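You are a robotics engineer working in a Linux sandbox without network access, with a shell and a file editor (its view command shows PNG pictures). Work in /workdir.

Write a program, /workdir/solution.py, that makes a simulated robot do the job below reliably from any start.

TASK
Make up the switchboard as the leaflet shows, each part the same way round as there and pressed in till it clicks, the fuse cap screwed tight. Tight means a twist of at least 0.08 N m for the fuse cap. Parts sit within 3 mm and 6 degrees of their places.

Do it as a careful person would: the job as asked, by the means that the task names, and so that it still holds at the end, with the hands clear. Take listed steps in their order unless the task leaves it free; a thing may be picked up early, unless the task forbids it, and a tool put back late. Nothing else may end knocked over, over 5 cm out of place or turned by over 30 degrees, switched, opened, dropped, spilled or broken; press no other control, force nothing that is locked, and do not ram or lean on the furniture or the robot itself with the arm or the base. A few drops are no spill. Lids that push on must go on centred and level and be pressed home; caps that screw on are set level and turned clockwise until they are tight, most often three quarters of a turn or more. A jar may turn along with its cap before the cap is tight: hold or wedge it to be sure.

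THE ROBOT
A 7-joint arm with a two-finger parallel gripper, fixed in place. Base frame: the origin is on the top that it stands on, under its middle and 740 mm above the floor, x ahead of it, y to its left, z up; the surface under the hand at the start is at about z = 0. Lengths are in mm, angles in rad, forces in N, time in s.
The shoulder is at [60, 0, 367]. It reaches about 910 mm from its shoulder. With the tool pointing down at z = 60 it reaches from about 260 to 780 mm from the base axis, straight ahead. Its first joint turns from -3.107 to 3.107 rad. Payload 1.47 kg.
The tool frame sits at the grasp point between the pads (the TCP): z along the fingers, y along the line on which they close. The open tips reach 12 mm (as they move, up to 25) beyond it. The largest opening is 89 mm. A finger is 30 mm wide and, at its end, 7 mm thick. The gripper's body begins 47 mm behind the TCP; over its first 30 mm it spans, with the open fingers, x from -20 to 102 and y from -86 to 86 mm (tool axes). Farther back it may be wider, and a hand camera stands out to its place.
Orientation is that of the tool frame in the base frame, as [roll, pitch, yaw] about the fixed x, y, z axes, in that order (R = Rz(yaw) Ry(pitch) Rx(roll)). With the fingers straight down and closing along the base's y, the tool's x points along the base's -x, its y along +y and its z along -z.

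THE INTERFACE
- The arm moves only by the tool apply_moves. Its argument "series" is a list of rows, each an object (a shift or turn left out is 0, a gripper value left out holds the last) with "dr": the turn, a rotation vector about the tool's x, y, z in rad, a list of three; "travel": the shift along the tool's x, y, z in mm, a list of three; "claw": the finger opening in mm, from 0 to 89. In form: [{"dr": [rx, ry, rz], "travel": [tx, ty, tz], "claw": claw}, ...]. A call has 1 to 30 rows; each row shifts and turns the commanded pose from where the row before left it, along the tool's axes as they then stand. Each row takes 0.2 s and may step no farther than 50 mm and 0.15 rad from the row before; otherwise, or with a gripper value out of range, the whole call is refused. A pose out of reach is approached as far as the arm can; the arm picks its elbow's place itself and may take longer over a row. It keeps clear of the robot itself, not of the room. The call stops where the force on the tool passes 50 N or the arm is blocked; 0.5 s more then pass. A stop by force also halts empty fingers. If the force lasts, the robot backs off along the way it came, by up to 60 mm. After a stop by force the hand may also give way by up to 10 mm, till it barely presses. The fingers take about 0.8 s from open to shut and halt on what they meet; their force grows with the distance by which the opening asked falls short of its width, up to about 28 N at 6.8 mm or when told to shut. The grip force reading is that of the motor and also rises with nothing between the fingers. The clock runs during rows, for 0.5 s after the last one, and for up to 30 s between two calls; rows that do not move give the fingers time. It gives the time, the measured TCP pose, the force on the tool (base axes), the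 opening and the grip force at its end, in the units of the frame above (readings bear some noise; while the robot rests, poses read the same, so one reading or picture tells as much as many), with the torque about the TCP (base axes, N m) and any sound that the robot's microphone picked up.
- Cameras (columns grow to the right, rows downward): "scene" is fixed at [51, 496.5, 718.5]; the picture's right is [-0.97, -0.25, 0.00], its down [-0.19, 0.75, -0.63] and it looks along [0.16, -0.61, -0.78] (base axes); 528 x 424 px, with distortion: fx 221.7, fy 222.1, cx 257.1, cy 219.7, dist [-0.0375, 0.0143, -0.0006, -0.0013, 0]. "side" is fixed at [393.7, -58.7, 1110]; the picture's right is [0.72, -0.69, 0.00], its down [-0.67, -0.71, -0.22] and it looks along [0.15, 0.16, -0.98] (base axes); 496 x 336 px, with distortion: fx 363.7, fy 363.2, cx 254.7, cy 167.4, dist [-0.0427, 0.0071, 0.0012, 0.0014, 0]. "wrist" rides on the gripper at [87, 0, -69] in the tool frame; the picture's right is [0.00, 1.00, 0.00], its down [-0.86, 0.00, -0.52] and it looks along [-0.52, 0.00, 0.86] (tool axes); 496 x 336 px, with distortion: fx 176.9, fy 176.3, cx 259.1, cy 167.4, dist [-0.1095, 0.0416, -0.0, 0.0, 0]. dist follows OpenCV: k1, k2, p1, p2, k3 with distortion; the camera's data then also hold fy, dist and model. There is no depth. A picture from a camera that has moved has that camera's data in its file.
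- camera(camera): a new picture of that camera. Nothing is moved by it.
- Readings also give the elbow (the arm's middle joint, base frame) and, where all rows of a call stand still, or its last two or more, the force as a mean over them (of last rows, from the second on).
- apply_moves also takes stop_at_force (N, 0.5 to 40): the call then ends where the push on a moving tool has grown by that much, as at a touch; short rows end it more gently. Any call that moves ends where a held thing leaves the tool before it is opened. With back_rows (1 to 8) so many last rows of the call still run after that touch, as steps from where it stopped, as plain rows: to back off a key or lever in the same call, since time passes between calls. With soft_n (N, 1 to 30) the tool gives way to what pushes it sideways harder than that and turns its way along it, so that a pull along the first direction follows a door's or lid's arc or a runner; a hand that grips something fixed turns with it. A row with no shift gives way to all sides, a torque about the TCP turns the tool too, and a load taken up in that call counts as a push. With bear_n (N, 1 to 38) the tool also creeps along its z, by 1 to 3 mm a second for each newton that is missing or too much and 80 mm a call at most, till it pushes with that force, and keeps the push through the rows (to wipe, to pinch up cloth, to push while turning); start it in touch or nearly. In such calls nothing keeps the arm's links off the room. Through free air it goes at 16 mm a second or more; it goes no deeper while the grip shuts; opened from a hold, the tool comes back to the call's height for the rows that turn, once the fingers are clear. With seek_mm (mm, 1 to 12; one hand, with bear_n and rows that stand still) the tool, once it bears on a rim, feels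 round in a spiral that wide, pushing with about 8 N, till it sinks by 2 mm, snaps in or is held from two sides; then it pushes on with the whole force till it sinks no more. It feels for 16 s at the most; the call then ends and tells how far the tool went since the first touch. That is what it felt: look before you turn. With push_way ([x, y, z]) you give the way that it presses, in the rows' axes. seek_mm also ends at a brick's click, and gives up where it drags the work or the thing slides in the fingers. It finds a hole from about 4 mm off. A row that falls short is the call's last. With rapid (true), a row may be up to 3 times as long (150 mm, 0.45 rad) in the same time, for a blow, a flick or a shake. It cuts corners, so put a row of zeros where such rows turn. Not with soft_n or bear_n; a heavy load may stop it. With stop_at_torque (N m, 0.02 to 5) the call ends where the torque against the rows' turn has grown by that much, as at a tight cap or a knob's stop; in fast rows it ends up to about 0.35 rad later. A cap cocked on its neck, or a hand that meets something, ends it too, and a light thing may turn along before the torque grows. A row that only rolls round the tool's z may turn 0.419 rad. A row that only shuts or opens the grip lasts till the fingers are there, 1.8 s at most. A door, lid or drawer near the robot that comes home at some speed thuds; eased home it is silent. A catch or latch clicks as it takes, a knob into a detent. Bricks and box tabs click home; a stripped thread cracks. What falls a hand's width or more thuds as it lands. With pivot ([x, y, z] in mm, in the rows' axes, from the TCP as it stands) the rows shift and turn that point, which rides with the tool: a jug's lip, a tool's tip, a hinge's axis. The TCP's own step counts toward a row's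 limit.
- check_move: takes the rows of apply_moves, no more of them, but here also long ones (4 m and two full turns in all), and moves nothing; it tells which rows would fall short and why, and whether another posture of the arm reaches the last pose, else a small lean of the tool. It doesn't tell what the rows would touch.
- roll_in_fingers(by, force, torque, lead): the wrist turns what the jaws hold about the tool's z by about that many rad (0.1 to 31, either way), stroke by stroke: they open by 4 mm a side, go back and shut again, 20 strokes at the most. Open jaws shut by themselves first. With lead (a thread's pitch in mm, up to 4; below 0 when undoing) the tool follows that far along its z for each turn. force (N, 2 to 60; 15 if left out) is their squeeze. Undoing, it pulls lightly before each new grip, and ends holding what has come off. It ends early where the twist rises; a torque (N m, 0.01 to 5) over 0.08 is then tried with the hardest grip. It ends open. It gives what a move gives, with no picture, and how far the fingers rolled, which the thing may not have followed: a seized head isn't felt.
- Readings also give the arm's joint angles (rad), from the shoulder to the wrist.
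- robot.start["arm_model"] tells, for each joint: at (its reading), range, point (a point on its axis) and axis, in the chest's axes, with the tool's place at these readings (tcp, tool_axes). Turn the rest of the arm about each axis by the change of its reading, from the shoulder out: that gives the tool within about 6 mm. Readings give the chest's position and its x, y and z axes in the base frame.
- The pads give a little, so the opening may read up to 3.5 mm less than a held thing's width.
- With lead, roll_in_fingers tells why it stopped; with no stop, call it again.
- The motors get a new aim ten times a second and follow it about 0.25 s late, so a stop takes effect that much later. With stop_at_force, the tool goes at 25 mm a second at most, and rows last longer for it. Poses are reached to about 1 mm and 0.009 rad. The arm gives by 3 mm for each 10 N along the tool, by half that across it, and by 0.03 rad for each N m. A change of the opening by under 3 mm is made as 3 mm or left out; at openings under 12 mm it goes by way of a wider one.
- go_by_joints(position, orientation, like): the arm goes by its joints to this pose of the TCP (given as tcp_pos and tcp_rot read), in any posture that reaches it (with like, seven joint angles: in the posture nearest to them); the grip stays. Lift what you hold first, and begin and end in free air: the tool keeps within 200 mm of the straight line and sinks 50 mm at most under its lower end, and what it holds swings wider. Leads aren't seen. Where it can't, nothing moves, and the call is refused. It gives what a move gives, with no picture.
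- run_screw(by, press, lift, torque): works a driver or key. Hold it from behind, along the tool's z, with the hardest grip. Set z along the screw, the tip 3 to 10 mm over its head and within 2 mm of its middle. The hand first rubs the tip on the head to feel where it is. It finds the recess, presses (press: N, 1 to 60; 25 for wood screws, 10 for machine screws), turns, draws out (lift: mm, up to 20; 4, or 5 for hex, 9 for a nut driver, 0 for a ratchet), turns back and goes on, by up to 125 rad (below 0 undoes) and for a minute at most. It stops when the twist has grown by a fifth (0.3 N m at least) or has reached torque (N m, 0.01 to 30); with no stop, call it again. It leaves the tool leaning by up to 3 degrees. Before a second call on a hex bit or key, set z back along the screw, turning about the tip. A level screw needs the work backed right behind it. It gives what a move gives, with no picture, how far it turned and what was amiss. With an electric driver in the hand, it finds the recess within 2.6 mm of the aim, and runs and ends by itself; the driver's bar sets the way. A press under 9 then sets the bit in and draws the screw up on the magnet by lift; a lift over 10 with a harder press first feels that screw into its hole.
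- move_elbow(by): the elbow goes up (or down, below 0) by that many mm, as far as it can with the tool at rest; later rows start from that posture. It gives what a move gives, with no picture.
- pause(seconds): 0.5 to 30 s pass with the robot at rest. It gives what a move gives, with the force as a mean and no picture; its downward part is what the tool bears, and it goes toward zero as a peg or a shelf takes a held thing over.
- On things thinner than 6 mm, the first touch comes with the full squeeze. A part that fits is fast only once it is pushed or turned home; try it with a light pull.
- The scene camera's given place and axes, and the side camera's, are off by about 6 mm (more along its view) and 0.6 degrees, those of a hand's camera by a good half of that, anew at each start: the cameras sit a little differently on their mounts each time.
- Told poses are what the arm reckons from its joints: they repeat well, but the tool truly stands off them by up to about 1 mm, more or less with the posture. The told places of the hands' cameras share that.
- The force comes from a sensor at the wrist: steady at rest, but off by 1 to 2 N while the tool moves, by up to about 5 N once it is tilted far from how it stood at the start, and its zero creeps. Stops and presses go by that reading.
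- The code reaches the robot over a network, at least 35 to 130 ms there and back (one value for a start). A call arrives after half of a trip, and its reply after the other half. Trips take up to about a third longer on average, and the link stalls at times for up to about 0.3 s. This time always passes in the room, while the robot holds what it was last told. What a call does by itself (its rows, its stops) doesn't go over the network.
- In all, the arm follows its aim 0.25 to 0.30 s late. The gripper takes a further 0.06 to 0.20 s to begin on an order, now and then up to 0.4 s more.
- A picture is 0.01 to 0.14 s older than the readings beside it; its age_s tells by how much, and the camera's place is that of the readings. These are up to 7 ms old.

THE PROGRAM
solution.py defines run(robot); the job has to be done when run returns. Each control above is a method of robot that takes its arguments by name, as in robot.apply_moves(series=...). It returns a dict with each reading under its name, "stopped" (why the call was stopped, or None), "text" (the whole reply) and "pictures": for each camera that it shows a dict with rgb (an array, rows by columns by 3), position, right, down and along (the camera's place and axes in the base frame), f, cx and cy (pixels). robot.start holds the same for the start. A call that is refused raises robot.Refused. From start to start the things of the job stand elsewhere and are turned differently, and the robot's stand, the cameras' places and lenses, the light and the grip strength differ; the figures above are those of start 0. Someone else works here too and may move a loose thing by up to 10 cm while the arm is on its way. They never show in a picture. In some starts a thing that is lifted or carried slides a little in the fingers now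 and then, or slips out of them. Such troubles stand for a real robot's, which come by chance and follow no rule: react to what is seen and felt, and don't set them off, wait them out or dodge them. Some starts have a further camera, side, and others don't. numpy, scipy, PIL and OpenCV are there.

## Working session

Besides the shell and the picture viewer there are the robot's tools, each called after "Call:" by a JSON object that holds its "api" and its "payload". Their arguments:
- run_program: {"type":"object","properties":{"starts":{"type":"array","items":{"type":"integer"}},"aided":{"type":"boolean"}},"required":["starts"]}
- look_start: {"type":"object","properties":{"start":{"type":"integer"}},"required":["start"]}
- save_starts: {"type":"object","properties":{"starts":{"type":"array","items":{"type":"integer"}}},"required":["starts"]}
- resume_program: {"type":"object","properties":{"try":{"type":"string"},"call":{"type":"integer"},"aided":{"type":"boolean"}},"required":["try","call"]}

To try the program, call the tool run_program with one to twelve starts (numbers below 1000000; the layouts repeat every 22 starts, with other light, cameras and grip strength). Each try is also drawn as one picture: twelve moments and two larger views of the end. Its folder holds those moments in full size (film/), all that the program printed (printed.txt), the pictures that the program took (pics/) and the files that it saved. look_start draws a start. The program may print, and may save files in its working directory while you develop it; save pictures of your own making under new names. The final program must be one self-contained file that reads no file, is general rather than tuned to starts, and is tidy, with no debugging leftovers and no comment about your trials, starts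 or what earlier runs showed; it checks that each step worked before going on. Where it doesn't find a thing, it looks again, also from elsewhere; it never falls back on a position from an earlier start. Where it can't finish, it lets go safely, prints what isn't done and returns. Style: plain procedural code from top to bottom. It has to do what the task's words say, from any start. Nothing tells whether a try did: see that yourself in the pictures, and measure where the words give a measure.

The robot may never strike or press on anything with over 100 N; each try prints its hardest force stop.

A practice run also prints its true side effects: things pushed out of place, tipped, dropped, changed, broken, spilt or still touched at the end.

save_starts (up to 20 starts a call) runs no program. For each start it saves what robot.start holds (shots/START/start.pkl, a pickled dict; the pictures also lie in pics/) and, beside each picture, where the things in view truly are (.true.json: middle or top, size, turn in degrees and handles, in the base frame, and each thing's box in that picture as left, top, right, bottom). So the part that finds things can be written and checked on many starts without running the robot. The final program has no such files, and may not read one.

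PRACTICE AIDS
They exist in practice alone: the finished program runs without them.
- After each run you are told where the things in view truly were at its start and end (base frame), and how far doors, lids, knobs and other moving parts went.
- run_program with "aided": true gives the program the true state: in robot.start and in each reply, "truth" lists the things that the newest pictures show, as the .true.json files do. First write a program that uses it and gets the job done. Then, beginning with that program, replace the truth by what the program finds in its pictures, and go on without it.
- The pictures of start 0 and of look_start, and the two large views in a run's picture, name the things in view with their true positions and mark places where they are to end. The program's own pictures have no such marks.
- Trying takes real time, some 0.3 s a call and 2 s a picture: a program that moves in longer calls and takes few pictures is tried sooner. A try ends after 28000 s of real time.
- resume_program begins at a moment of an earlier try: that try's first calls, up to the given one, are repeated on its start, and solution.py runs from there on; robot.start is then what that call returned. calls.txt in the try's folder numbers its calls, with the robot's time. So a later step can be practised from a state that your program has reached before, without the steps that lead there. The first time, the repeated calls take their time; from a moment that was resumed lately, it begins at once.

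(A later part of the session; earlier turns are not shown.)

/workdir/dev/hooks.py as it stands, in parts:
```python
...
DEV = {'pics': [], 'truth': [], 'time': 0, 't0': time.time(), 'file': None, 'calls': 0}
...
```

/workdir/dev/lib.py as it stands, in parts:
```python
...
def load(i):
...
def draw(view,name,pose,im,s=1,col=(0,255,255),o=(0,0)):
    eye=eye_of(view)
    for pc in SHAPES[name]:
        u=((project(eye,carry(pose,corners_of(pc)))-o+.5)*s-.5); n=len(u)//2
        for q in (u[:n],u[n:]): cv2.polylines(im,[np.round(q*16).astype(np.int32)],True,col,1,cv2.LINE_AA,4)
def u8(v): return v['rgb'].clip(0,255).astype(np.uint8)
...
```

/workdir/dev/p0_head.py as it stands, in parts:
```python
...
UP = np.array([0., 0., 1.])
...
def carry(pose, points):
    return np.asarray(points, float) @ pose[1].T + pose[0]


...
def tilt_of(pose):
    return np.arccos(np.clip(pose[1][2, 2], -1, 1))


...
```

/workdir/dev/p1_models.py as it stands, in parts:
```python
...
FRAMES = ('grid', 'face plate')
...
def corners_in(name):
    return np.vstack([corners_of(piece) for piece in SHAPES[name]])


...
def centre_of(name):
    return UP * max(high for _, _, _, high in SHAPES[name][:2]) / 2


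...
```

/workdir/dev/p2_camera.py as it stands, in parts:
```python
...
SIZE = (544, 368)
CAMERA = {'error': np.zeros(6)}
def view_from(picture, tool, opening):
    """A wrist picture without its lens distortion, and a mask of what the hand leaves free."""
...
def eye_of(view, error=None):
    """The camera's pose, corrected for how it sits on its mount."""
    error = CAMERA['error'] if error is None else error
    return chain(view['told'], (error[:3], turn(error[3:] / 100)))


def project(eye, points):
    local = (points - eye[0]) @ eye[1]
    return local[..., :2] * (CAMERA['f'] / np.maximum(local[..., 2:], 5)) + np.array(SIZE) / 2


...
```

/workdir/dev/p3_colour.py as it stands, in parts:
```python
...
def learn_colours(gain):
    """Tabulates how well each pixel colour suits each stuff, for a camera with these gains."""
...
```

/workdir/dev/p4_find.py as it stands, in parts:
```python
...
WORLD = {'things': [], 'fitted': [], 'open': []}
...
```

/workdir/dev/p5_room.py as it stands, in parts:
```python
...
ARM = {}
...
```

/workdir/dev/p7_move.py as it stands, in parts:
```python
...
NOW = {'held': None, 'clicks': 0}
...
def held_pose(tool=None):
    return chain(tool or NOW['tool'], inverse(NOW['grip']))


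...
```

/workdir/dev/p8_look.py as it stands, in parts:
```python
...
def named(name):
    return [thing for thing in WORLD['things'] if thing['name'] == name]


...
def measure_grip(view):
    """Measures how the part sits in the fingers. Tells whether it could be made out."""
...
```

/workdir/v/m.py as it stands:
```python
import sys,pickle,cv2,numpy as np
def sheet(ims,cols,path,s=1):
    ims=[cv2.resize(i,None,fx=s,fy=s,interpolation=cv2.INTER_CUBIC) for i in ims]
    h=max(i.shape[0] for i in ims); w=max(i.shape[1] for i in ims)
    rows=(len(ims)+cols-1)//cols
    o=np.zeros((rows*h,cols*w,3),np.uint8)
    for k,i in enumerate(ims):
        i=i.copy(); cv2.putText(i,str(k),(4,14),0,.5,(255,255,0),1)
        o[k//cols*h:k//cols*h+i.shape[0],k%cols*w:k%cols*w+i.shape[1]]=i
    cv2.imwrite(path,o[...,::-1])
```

```bash
cd /workdir; sed -E 's/(~[-0-9.]+\/[-0-9,]+ ){3,}((~[-0-9.]+\/[-0-9,]+ ){3})/… \2/' runs/017_start14/log.txt | cut -c1-330 | awk '/^== 5 /{skip=1} /^== 13 /{skip=0} !skip'
```

```text
#0 kit match 83.64892
fly 0 3 #1 fly 0 3 #2 fly 0 3 #3 box share 1.0 [ 4.97589230e+02 -1.24397788e+02 -4.94280723e-06] -0.7883140986074977
fly 0 3 #4 fly 0 3 #5 fly 0 3 #6 fly 0 3 #7 fly 0 3 #8 fly 0 3 #9 fly 0 3 #10 fly 0 3 #11 grid play 0 share 0.89
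face plate play 0 share 0.95
camera [-2.85  2.15 -0.42  0.06  0.71  0.27] [1.03 1.   1.02] 19
grid -254,127 t0 | face plate 255,127 t0 | fuse 0,149 t0 | charger 52,-147 t0 | socket -169,-72 t0 | fan regulator -247,-72 t0 | power switch -218,5 t0 | light switch 218,5 t0 | fuse holder 165,5 t0 | light switch -164,5 t0 | lamp -271,5 t0 | socket 217,-111 t0 | bell push 271,5 t0 | light switch -324,4 t0 | knob -320,-72 t0 | p

== 0 neutral bar t=43.2 real 59
take neutral bar fit cost -0.2 lean 0 open 40
fly 0 2 #12 inspect neutral bar {'neutral bar': 1.38, 'earth bar': 1.43}
    moved 0.5 0.2° t0 true neutral bar e[-0.  -0.3] yaw -180 tilt 0 foot 12
grasp True [ 0.5 -0.2 -0.1] 12.0 of 12.0
fly 1 2 #13 grip 0.76 [-0.7 -0.1 -0.3] [-0.3 -0.2 -0.2] board 0.92 [ 0.  -0.3] 0.03 floor -1.5 probe 1.6 True ~2.8/-3,1,8 ~2.7/-5,1,12 ~2.6/-4,2,16 ~2.5/-6,2,19 ~1.7/-7,2,23 click
#14 board 1.00 [ 0.3 -0.1] -0.03 #15      true neutral bar e[-0.2 -0.4] yaw 180 tilt 0 foot 16

== 1 earth bar t=86.4 real 125
take earth bar fit cost -0.3 lean 0 open 29
fly 1 2 #16 inspect earth bar {'earth bar': 1.48}
    moved 0.7 0.2° t0 true earth bar e[-0.2 -0.7] yaw 180 tilt 0 foot 12
grasp True [ 0.6 -0.  -0. ] 12.0 of 12.0
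fly 1 2 #17 grip 0.73 [-1.2 -0.3  0.3] [-0.2 -0.4 -0.4] board 1.00 [ 0.3 -0.1] 0.02 floor -1.5 probe 1.3 True ~2.6/-3,2,7 ~2.5/-3,1,9 ~2.3/-6,2,13 ~2.3/-6,2,16 ~1.5/-6,3,17 click
#18 board 1.00 [0.3 0.2] 0.04 #19      true earth bar e[-0.6 -0.3] yaw -0 tilt 0 foot 16

== 2 grid t=118.5 real 163
take grid fit cost -0.2 lean 0 open 67
fly 1 2 #20 grid play 0 share 0.87
grasp True [0.5 0.2 0.7] 49.9 of 50.0
fly 1 2 #21 grip 0.69 [-0.6  0.4 -0.1] [0.  0.5 0.3] floor -1.5 probe 1.3 True fly 0 2 thumb … ~3.9/-7,2,20 ~3.9/-6,2,21 ~2.7/-7,2,23 click
thumb lift -0.3
#22 board 0.92 [0.8 0.3] 0.06 #23      true grey grid e[ 0.7 -0.2] yaw -0 tilt 0 foot 52

== 3 lamp t=168.4 real 212
take lamp fit cost -0.2 lean 0 open 73
fly 0 2 #24 inspect lamp {'lamp': 1.68, 'power switch': 1.36}
    moved 0.5 0.3° t0 true indicator lamp e[-0.1 -0.2] yaw -180 tilt 0 foot 12
grasp True [-0.5 -0.4  0. ] 44.9 of 45.0
fly 1 2 #25 grip 0.54 [ 0.6  0.5 -0.3] [0.3 1.7 0.9] board 0.71 [0.3 0. ] 0.07 floor -1.0 probe 20.4 True [stop: stopped in row 2: it sank and bears again, or is held from two sides; the commanded pose is now the measured o] seek 13.5 [-0.   0.6] … ~7.0/-5,1,19 ~2.7/-3,1,13 ~1.8/-3,0,13 click
#26      true indicator lamp e[ 0.  -0.4] yaw -1 tilt 2 foot 43

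== 4 fuse holder t=218.0 real 296
take fuse holder fit cost -0.0 lean 0 open 73
fly 1 2 #27 inspect fuse holder {'fuse holder': 1.76, 'light switch': 1.52}
    moved 0.6 0.1° t0 true fuse holder e[-0.5  0.2] yaw -180 tilt 0 foot 12
grasp True [ 0.1 -0.1  0.6] 44.9 of 45.0
fly 1 1 #28 grip 0.60 [-1.8 -0.3  0.5] [ 0.3 -1.5  0.4] board 0.68 [0.8 0.3] 0.11 floor -1.5 probe 21.0 True [stop: stopped in row 2: it sank and bears again, or is held from two sides; the commanded pose is now the measured o] seek 7.9 [2.4 0.6] … ~5.2/-4,1,13 ~2.7/-2,0,10 ~1.3/-2,-0,12 click
#29      true fuse holder e[0.7 0.5] yaw 0 tilt 1 foot 43

== 13 power switch t=611.0 real 899
take power switch fit cost 2.0 lean 0 open 73
fly 1 2 #57 inspect power switch {'power switch': 1.61}
    moved 0.6 0.4° t0 true power switch e[-0.6  0.1] yaw -0 tilt 0 foot 12
grasp True [ 0.8 -0.3  1.8] 45.1 of 45.0
fly 1 2 #58 grip 0.60 [-0.1 -0.6  1.3] [0.1 0.9 0.4] board 0.93 [0.8 0.2] -0.00 floor 4.5 probe 16.3 False … ~1.1/-3,1,8 ~0.7/-4,2,9 ~0.3/-3,1,11 no click
thumb ~8.5/-2,1,7 ~8.2/-4,1,11 ~7.6/-5,1,14 ~4.1/-3,1,10 ~2.6/-3,1,10 click
thumb lift -0.4
#59 board 0.97 [1.3 0.5] -0.03 #60      true power switch e[-0.  0.] yaw -0 tilt 1 foot 43

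== 14 power switch t=662.0 real 1015
take power switch stage cost 0.4 lean 27 open 51
fly 0 2 #61 inspect power switch {'power switch': 1.41, 'knob': 1.32}
    moved 0.7 179.8° t0 true power switch e[-0.4 -1.1] yaw 180 tilt 0 foot 12
take power switch stage cost 0.4 lean 27 open 51
fly 0 1 #62 inspect power switch {'power switch': 1.59}
    moved 0.3 180.0° t0 true power switch e[-0.2 -1.1] yaw -0 tilt 0 foot 12
take power switch stage cost 0.4 lean 27 open 51
fly 0 1 #63 inspect power switch {'power switch': 1.5, 'knob': 1.25}
    moved 0.1 0.2° t0 true power switch e[-0.1 -1.1] yaw -1 tilt 0 foot 12
grasp True [-0.3  0.2  0.3] 22.8 of 23.0
fly 1 2 #64 grip 0.58 [-2.2  0.4  0. ] [-0.  -3.4 -0.5] set down [ 0.4 -0.   0.7] stopped in row 7: the force on the tool changed by as much as was asked; the commanded pose now lies on the row's line, as far along as the tool got
#65 inspect power switch {'power switch': 1.43}
    moved 1.6 179.3° t0 true power switch e[-0.5 -0.4] yaw 180 tilt 0 foot 0
take power switch fit cost 2.1 lean 0 open 73
fly 0 0 #66 inspect power switch {'power switch': 1.41}
    moved 0.6 179.4° t0 true power switch e[ 0.  -0.5] yaw 0 tilt 0 foot 0
take power switch fit cost 2.1 lean 0 open 73
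fly 1 3 #67 inspect power switch {'power switch': 1.62}
    moved 0.4 0.9° t0 true power switch e[ 0.4 -0.3] yaw -0 tilt 0 foot 0
grasp True [-0.3  0.5  0. ] 44.9 of 45.0
fly 1 2 #68 grip 0.59 [-1.1  0.2  1.7] [ 0.2  1.2 -0.4] board 1.00 [2.7 0.4] 0.07 floor 6.0 probe 23.0 True seek 16.6 [-3.7  0.8] ~8.3/1,-0,-1 ~6.1/-2,1,4 ~3.9/-2,0,3 ~0.4/-1,0,3 no click
thumb … ~7.8/-4,2,13 ~7.3/-4,3,16 ~3.6/-2,1,10 click
thumb lift 0.6
#69 board 0.89 [3.2 0.3] 0.23 #70      true power switch e[ 2.5 -0.8] yaw 0 tilt 1 foot 44

== 15 face plate t=774.6 real 1173
take face plate fit cost 2.9 lean 0 open 49
fly 0 3 #71 face plate play 0 share 0.94
grasp True [-0.6 -0.2 -0.3] 21.1 of 21.5
fly 1 2 #72 grip 0.77 [0.  0.6 0.3] [0.  0.  0.2] floor 7.0 probe 11.8 True [stop: stopped in row 2: it sank and bears again, or is held from two sides; the commanded pose is now the measured o] seek 7.3 [-2.2 -0.2] thumb … ~3.9/-5,1,18 ~3.6/-6,2,20 ~2.7/-7,1,23 click
thumb lift -0.3
#73 board 0.72 [1.2 0.8] 0.07 #74      true grey grid e[-0.3  0.3] yaw -0 tilt 0 foot 52

== 16 fuse t=828.7 real 1250
take fuse fit cost -0.3 lean 0 open 34
fly 1 2 #75 inspect fuse {'fuse': 1.86}
    moved 0.2 0.2° t0 true cartridge fuse e[-0.1  0.3] yaw -0 tilt 0 foot 12
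grasp True [0.6 0.1 0.1] 6.5 of 6.0
fly 1 2 #76 grip 0.67 [-0.2 -0.1  0. ] [-0.2  0.9  0.1] board 0.74 [1.7 1. ] 0.04 floor -1.5 probe 17.8 False … ~1.1/-7,1,22 ~0.8/-6,2,23 ~0.0/-6,1,24 no click
thumb … ~2.2/-7,1,21 ~2.2/-7,1,24 ~2.1/-8,2,27 no click
thumb lift -0.9
#77      true cartridge fuse e[ 0.2 -0.1] yaw 29 tilt 0 foot 56

== 17 knob t=886.0 real 1400
take knob stage cost 1.9 lean 18 open 57
fly 1 2 #78 inspect knob {'knob': 1.67}
    moved 1.5 4.9° t0
grasp True [ 0.4 -0.2  0.4] 29.5 of 29.6
fly 1 2 #79 grip 0.33 [-0.8 -0.5 -0.4] [-0.9  2.1  0.5] set down [-0.1  0.2 -0.1] stopped in row 7: the force on the tool changed by as much as was asked; the commanded pose now lies on the row's line, as far along as the tool got
#80 inspect knob {'knob': 1.51}
    moved 1.6 4.8° t0
take knob fit cost -0.3 lean 0 open 57
fly 0 2 #81 inspect knob {'knob': 1.58}
    moved 1.6 4.3° t3
grasp True [ 0.3  0.6 -0.1] 29.5 of 29.6
fly 1 1 #82 grip 0.39 [-0.9 -0.7  1.9] [-0.3  5.6  0.5] board 0.97 [1.1 1.2] -0.10 floor -1.5 probe 4.1 True … ~3.2/-6,1,22 ~1.5/-5,1,22 ~1.4/-5,1,24 no click
thumb … ~5.0/-7,1,15 ~4.9/-6,2,18 ~4.1/-6,1,19 click
thumb lift 1.1
#83      true fan regulator e[ 0.3 -0.2] yaw -0 tilt 0 foot 43

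== 18 fuse cap t=966.6 real 1535
take fuse cap fit cost 0.1 lean 0 open 46
fly 1 2 #84 inspect fuse cap {'fuse cap': 1.79}
    moved 1.0 1.1° t0
grasp True [ 0.3 -0.2 -0.6] 18.7 of 18.8
fly 1 2 #85 grip 0.75 [-1.5  0.1  1.2] [ 0.1  1.6 -0.1] board 0.75 [1.8 1.2] -0.05 floor -1.5 probe 1.2 True 319, -0.236, 2.391, 0.213, 0.466, 0.129]
elbow: [201.1, 3.0, 628.9]
chest position: [0.2, -0.1, 367.1]
chest axes: [[1.0, 0.0, 0.0], [0.0, 1.0, 0.0], [0.0, 0.0, 1.0]]
fingers rolled: 12.008
strokes: 7 [481.6 -60.  104.6]
[stop: the twist at the wrist rose to the torque asked for]  629.0]
chest position: [0.2, -0.1, 367.1]
chest axes: [[1.0, 0.0, 0.0], [0.0, 1.0, 0.0], [0.0, 0.0, 1.0]]
fingers rolled: 0.175
strokes: 2
stopped: the twist at the wrist rose to the torque asked for [481.9 -59.7 104.5]
#86      true fuse holder e[1.1 0.9] yaw -0 tilt 1 foot 43

END t=1063 real 1779
```

```bash
cd /workdir; sed -E 's/(~[-0-9.]+\/[-0-9,]+ ){3,}((~[-0-9.]+\/[-0-9,]+ ){3})/… \2/' runs/017_start0/log.txt | cut -c1-330 | awk '/^== 0 /{skip=1} /^== 14 /{skip=0} !skip' | head -90
```

```text
#0 kit match 64.52198
fly 0 3 #1 fly 0 3 #2 fly 0 3 #3 box share 1.0 [ 4.90122011e+02  2.12930604e+02 -1.94432158e-05] -0.00027122629479898314
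fly 0 3 #4 fly 0 3 #5 fly 0 3 #6 fly 0 3 #7 fly 0 3 #8 fly 0 3 #9 fly 0 3 #10 fly 0 3 #11 grid play 0 share 0.98
face plate play 0 share 0.94
camera [ 5.11  3.38 -3.41  0.18  0.38  0.35] [0.75 0.76 0.8 ] 19
grid -255,127 t0 | face plate 255,127 t0 | fuse 0,150 t0 | socket -170,-72 t0 | socket 243,-165 t0 | fan regulator -247,-72 t0 | charger -38,-170 t0 | fuse holder 165,5 t0 | light switch 217,5 t0 | power switch -217,5 t0 | light switch -323,5 t0 | power switch 366,9 t0 | knob -320,-72 t0 | bell push 271,5 t0 | light switch -58,1

== 14 power switch t=698.3 real 1119
take power switch stage cost 1.0 lean 55 open 40
fly 0 2 #61 inspect power switch {'power switch': 1.72}
    moved 0.9 0.1° t0 true power switch e[-1.  -1.1] yaw 1 tilt 0 foot 12
grasp True [ 0.  -0.5  1. ] 22.8 of 23.0
fly 2 2 refused [ 0.42  0.83 -0.09  1.03 -1.42  0.52  1.92] [ 0.1   0.52  0.    2.66  0.   -1.4   0.  ] it found no way there; nothing moved
refused [ 0.42  0.83 -0.09  1.03 -1.42  0.52  1.92] [ 0.26  0.68 -0.04  1.85 -0.71 -0.44  0.96] it found no way there; nothing moved
#62 grip 0.30 [-2.5  0.8  2. ] [ 0.5 -0.7 -0.3] set down [ 0.6 -0.9  0.1] stopped in row 7: the force on the tool changed by as much as was asked; the commanded pose now lies on the row's line, as far along as the tool got
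#63 inspect power switch {'power switch': 1.42}
    moved 0.7 0.4° t0 true power switch e[-0.7 -1. ] yaw -1 tilt 0 foot 0
take power switch fit cost 2.1 lean 0 open 73
fly 1 2 #64 inspect power switch {'power switch': 1.51}
    moved 1.2 0.3° t0 true power switch e[-0.2  0. ] yaw -1 tilt 0 foot 0
grasp True [-0.2 -0.1  0.1] 44.9 of 45.0
fly 1 2 #65 grip 0.46 [-1.5 -0.3  1.1] [ 0.1  1.1 -0.4] board 0.89 [1.3 1.2] -0.14 floor 6.5 probe 20.9 True [stop: stopped in row 2: it sank and bears again, or is held from two sides; the commanded pose is now the measured o] seek 19.8 [-1.5 -1.8] floor 6.5 probe 20.8 True [stop: stopped in row 2: it sank and bears again, or i
thumb … ~8.3/-4,-2,13 ~7.6/-4,-2,14 ~3.0/-2,-1,10 click
thumb lift -0.0
#66 board 0.96 [1.3 0.4] 0.08 #67      true power switch e[ 0.6 -1.8] yaw -0 tilt 1 foot 44

== 15 face plate t=791.2 real 1229
take face plate fit cost 3.0 lean 0 open 49
fly 0 3 #68 face plate play 0 share 0.85
grasp True [ 0.8  0.3 -0.1] 21.6 of 21.5
fly 1 2 #69 grip 0.72 [-0.   0.  -0.6] [-0.   0.2  0.2] floor 11.5 probe 11.1 False thumb … ~4.0/-5,-2,17 ~3.9/-4,-2,18 ~2.7/-6,-3,22 click
thumb lift -0.3
#70 board 0.75 [0.6 0.3] -0.02 #71      true grey grid e[-0.3 -0.8] yaw -0 tilt 0 foot 52

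== 16 fuse t=835.0 real 1302
take fuse fit cost -0.3 lean 0 open 34
fly 1 2 #72 inspect fuse {'fuse': 1.84}
    moved 0.4 0.1° t0 true cartridge fuse e[-0.6 -1.4] yaw -0 tilt 0 foot 12
grasp True [-0.1 -0.1 -0.7] 6.5 of 6.0
fly 1 2 #73 grip 0.30 [ 0.5 -0.3 -0.1] [-0.   0.7 -0.1] board 0.73 [1.2 0.1] -0.09 floor -0.5 probe 23.7 True [stop: stopped in row 2: it sank and bears again, or is held from two sides; the commanded pose is now the measured o] seek 0.9 [-0.6 -0.1] … ~0.5/-5,-2,16 ~0.5/-4,-2,17 ~0.4/-5,-3,19 no click
thumb … ~2.3/-6,-4,24 ~2.3/-5,-4,26 ~2.3/-7,-4,30 no click
thumb lift -0.7
#74      true cartridge fuse e[-0.3 -0.8] yaw 30 tilt 0 foot 56

== 17 knob t=895.1 real 1469
take knob stage cost 1.9 lean 18 open 57
fly 1 2 #75 inspect knob {'knob': 1.41}
    moved 2.5 8.1° t3
grasp True [0.2 0.1 0.3] 29.5 of 29.6
fly 1 2 #76 grip 0.40 [-1.2 -1.5  0.7] [ 0.2  0.  -0.7] set down [-0.2  0.3  2. ] stopped in row 5: the force on the tool changed by as much as was asked; the commanded pose now lies on the row's line, as far along as the tool got
#77 inspect knob {'knob': 1.51}
    moved 2.4 4.7° t0
take knob fit cost -0.3 lean 0 open 46
fly 0 2 #78 inspect knob {'knob': 1.55}
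    moved 2.2 6.2° t5
grasp False [0.2 0.4 7.6] 46.3 of 29.6
take knob fit cost 0.3 lean 5 open 57
fly 0 2 #79 inspect knob {'knob': 1.5}
    moved 0.4 6.1° t0
grasp False [0.4 0.8 4.8] 57.6 of 29.6
take knob fit cost -0.2 lean 0 open 57
fly 0 2 #80 inspect knob {'knob': 1.59}
    moved 0.1 2.2° t0
grasp False [1.1 0.9 4.8] 57.6 of 29.6
take knob fit cost -0.2 lean 0 open 57
fly 1 2 #81 inspect knob {'knob': 1.61}
    moved 1.3 4.9° t4
grasp False [0.4 0.6 5.8] 57.6 of 29.6
take knob fit cost 0.2 lean 4 open 57
fly 1 2 #82 inspect knob {'knob': 1.6}
    moved 1.6 6.4° t0
grasp False [ 0.4 -0.4  4.6] 57.6 of 29.6
take knob fit cost -0.1 lean 0 open 57
fly 1 2 #83 inspect knob {'knob': 1.67}
    moved 2.2 5.4° t0
grasp False [0.5 0.6 5. ] 57.6 of 29.6
take knob fit cost -0.1 lean 0 open 57
fly 0 2 #84 inspect knob {'knob': 1.66}
    moved 0.5 3.9° t0
grasp False [-0.3  0.4  5. ] 57.6 of 29.6
take knob fit cost -0.0 lean 0 open 57
fly 0 2 #85 inspect knob {'knob': 1.7}
    moved 0.8 3.7° t0
grasp False [-1.1  0.9  4.9] 57.6 of 29.6
take knob fit cost 1.7 lean 0 open 57
fly 1 2 #86 inspect knob {'knob': 1.55}
    moved 1.6 6.6° t5
grasp False [ 0.4 -0.3  5.7] 57.6 of 29.6
take knob fit cost 2.3 lean 5 open 57
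fly 1 2 #87 inspect knob {'knob': 1.66}
```

```bash
cd /workdir; cat >> dev/lib.py <<'E'

def pics(run):
    out=[]
    with open(f'/workdir/runs/{run}/pics.pkl','rb') as f:
        try:
            while True: out.append(pickle.load(f))
        except EOFError: pass
    CAMERA.clear(); CAMERA.update(out[-1]['CAMERA']); learn_colours(CAMERA['gain'])
    return out
def restore(P,k):
    import copy
    s=copy.deepcopy(P[k]); WORLD.clear(); WORLD.update(s['WORLD']); ARM.update(s['ARM']); NOW.update(s['NOW']); CAMERA['error']=s['CAMERA']['error']; DEV['truth']=s['truth']
    return view_from(dict(s['pic'],rgb=cv2.imdecode(s['pic']['rgb'],1)),NOW['tool'],NOW['opening'])
def crop(v,name,pose,r=45,s=4,over=True,g=1):
    c=project(eye_of(v),carry(pose,centre_of(name))); o=np.int32(np.clip(c-r,0,np.array(SIZE)-2*r))
    im=(255*(u8(v)[o[1]:o[1]+2*r,o[0]:o[0]+2*r]/255)**g).astype(np.uint8); im=cv2.resize(im,None,fx=s,fy=s,interpolation=cv2.INTER_CUBIC)
    if over: draw(v,name,pose,im,s,o=o)
    return im
def near(name): return min(named(name),key=lambda t:np.linalg.norm(t['pose'][0]-NOW['tool'][0]))
E
cat > dev/v1.py <<'E'
exec(open('/workdir/dev/lib.py').read())
ims=[]
P=pics('017_start14')
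for k in (78,81):
    v=restore(P,k); ims+=[crop(v,'knob',near('knob')['pose'],30,6,o) for o in(0,1)]
for k,n in ((82,'knob'),(85,'fuse cap'),(28,'fuse holder'),(58,'power switch')):
    v=restore(P,k); ims+=[crop(v,n,held_pose(),45,4,o,.7) for o in(0,1)]
for k in (57,61,62,66):
    v=restore(P,k); ims+=[crop(v,'power switch',near('power switch')['pose'],36,5,0)]
sheet(ims,4,'v/a.png')
E
python3 dev/v1.py
```

```text
(no output)
```

View /workdir/v/a.png

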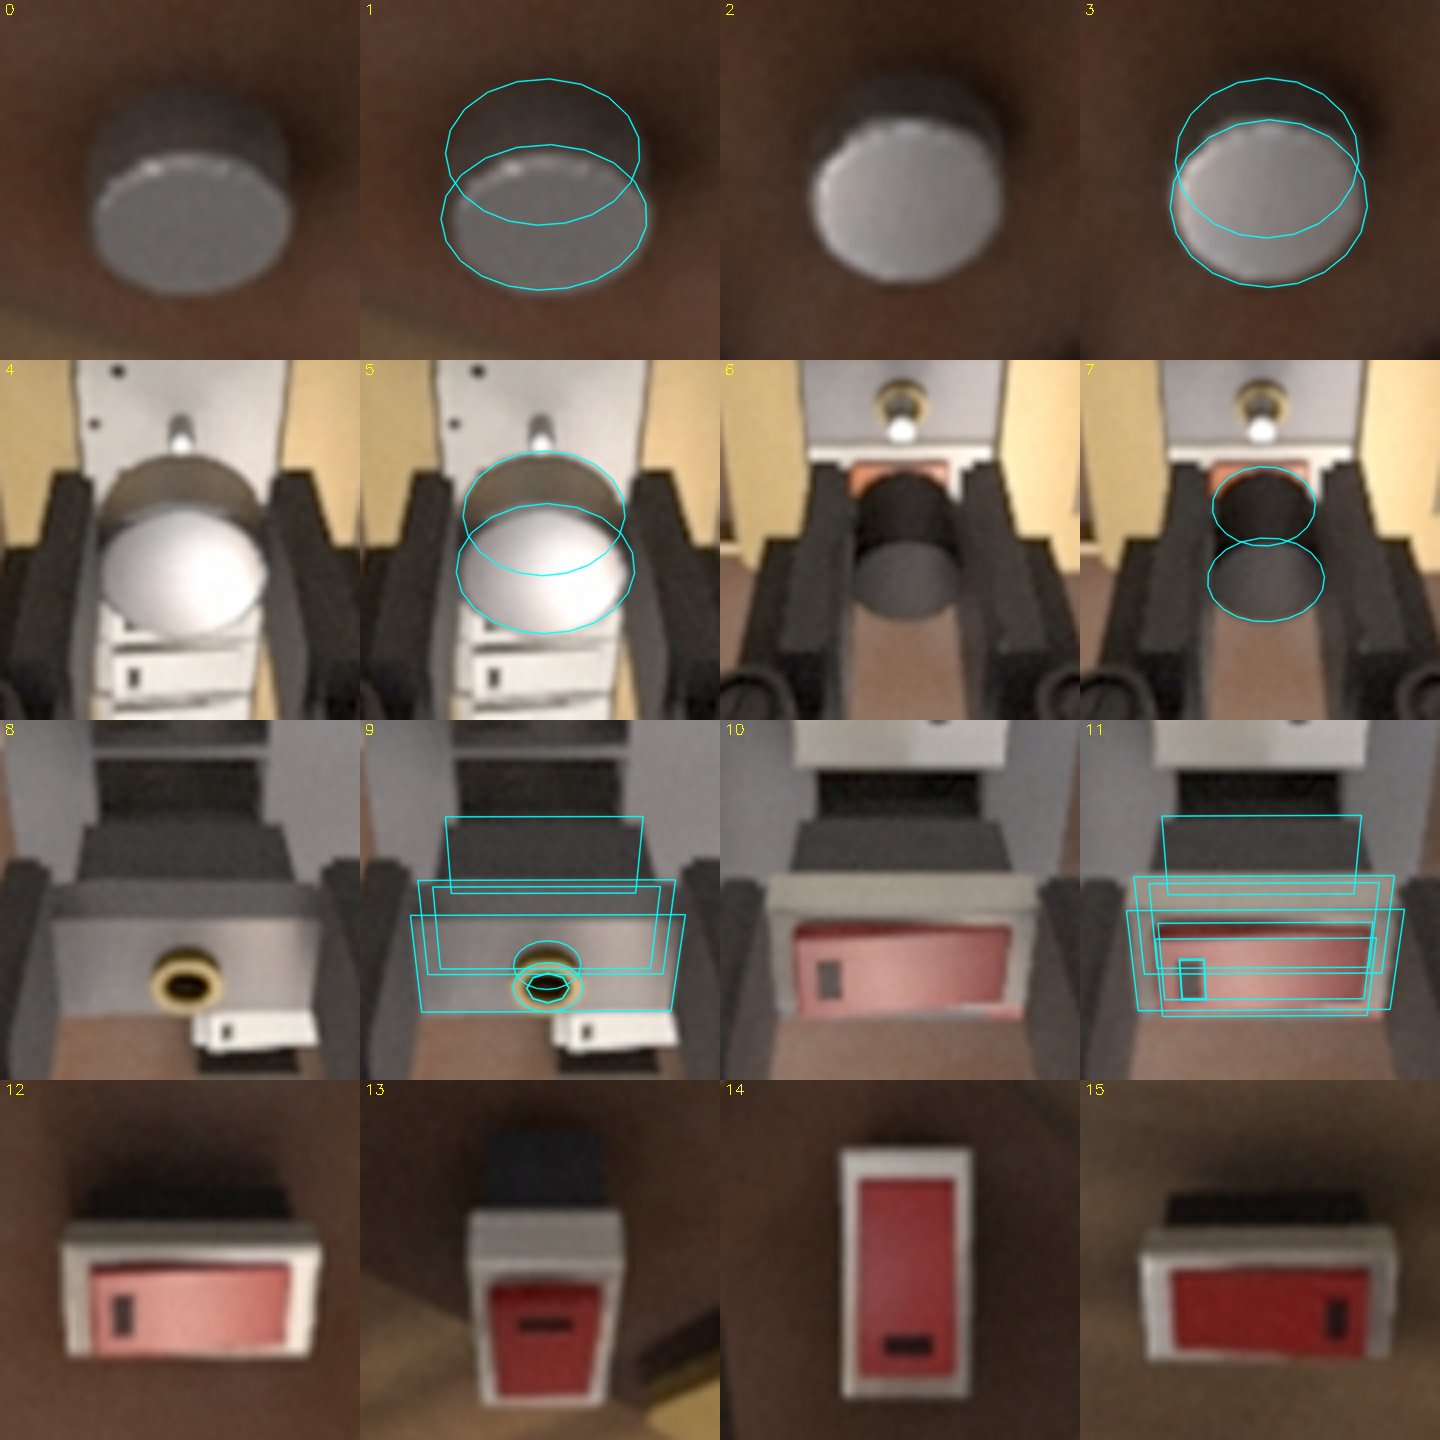

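```bash
cd /workdir; cat > dev/v2.py <<'E'
exec(open('/workdir/dev/lib.py').read())
DEV['file']=open('/dev/null','w')
for run in sys.argv[1:]:
    P=pics(run); E=[]
    for k,s in enumerate(P):
        h=s['NOW']['held']
        if not h or h['name'] in FRAMES: continue
        v=restore(P,k); n=h['name']; a=held_pose(); measure_grip(v); b=held_pose(); R=NOW['tool'][1]
        top=corners_in(n)[:,2].max()
        T=[t for t in s['truth'] if np.linalg.norm(t['centre']-carry(a,UP*top/2))<10]
        if not T or R[2,2]>-.99: continue
        t=T[0]; e=[R.T@(carry(p,UP*top/2)-t['centre']) for p in(a,b)]; f=[t['foot_top_z'][0]-p[0][2] for p in (a,b)]
        E.append(np.r_[e[0][:2],f[0],e[1][:2],f[1],np.degrees(tilt_of(a)),np.degrees(tilt_of(b)),t['tilt']])
        print(k,n[:8],E[-1].round(1))
    print(np.mean(E,0).round(2),np.std(E,0).round(2))
E
python3 dev/v2.py 017_start14 017_start0; cat > dev/v1.py <<'E'
exec(open('/workdir/dev/lib.py').read())
P=pics('017_start0'); ims=[]
for k in (24,27,36,77,79,70):
    v=restore(P,k); im=(255*(u8(v)/255)**.6).astype(np.uint8); draw(v,'mat',WORLD['kit'],im); ims.append(im)
sheet(ims,3,'v/a.png')
E
python3 dev/v1.py
```

```text
13 neutral  [-0.6  0.2 -0.  -1.3  0.1 -0.3  0.2  0.5  0. ]
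17 earth ba [-0.4  0.6  0.1 -1.5  0.3  0.4  0.3  0.3  0. ]
25 lamp [-0.1 -0.5 -0.2 -0.1  0.  -0.4  0.2  1.9  0. ]
28 fuse hol [-0.5  0.2  0.  -1.8  0.   0.5  0.2  1.4  0. ]
31 light sw [-0.5 -0.5  0.  -1.7 -0.   1.7  0.2  1.1  0. ]
34 light sw [ 0.9  1.3 -0.6 -1.4  0.5  1.1  0.2  1.   0. ]
37 light sw [ 0.  -0.3 -0.2 -1.3  0.   1.8  0.2  1.   0. ]
40 bell pus [ 1.5 -0.  -2.  -1.1  0.3  0.5  0.2  0.5  2. ]
46 fan regu [-0.8 -0.3  0.2 -0.7  0.1  0.1  0.2  1.1  0. ]
49 socket [-0.2  0.6  0.1  0.5  0.  -0.8  0.1  0.9  0. ]
52 socket [ 0.3  0.6 -0.5 -0.4  0.2 -1.1  0.2  1.6  0. ]
55 charger [-0.3  0.5 -0.3 -0.7  0.3 -0.   0.1  0.8  0. ]
58 power sw [-0.4  0.6 -0.5 -0.7 -0.   0.8  0.3  0.8  0. ]
68 power sw [ 0.6 -0.3 -0.1 -0.9  0.   1.6  0.3  1.4  0. ]
76 fuse [-0.3  0.5  0.3 -0.7  0.4  0.3  0.3  1.   1. ]
[-0.05  0.2  -0.23 -0.92  0.16  0.41  0.21  1.01  0.2 ] [0.6  0.5  0.53 0.59 0.17 0.85 0.04 0.42 0.54]
13 neutral  [-0.5  0.8 -0.3  0.   0.9 -1.6  0.2  0.2  0. ]
17 earth ba [-1.   0.8  0.1  0.2  1.  -1.4  0.2  0.7  0. ]
25 lamp [-0.9  0.4  0.5 -0.8  0.8 -0.   0.1  1.1  0. ]
28 fuse hol [-1.1 -0.3  0.1 -1.5  0.2 -0.2  0.3  0.8  0. ]
31 light sw [-0.1  1.3 -0.1 -1.9  0.5  1.2  0.2  1.2  0. ]
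34 light sw [-0.9  0.3  0.2 -1.8 -0.2  1.   0.1  0.7  0. ]
37 light sw [-0.2 -0.   0.1 -1.9  0.   1.1  0.2  1.   0. ]
43 bell pus [-1.8 -0.4 -0.1  1.1  0.1 -0.8  0.3 11.2  0. ]
46 fan regu [-0.6  1.1  0.4 -0.7  0.9 -0.6  0.1  0.8  0. ]
49 socket [-0.3 -0.7 -0.1  0.1  0.2 -0.9  0.2  0.4  0. ]
52 socket [-0.6  0.8 -0.3 -1.5  0.9 -0.7  0.2  1.6  0. ]
55 charger [-0.7 -0.2  0.1 -1.5  0.8 -0.3  0.2  0.7  0. ]
58 power sw [ 0.1  0.8  0.1 -1.2  0.8  1.   0.1  0.3  0. ]
65 power sw [-0.1  0.7  0.1 -1.9  0.4  1.1  0.2  1.2  0. ]
73 fuse [-0.7  0.5 -0.4 -0.7  0.5 -0.4  0.1  0.1  1. ]
[-0.63  0.39  0.02 -0.94  0.53 -0.1   0.18  1.47  0.07] [0.47 0.58 0.23 0.91 0.36 0.93 0.08 2.63 0.25]
```

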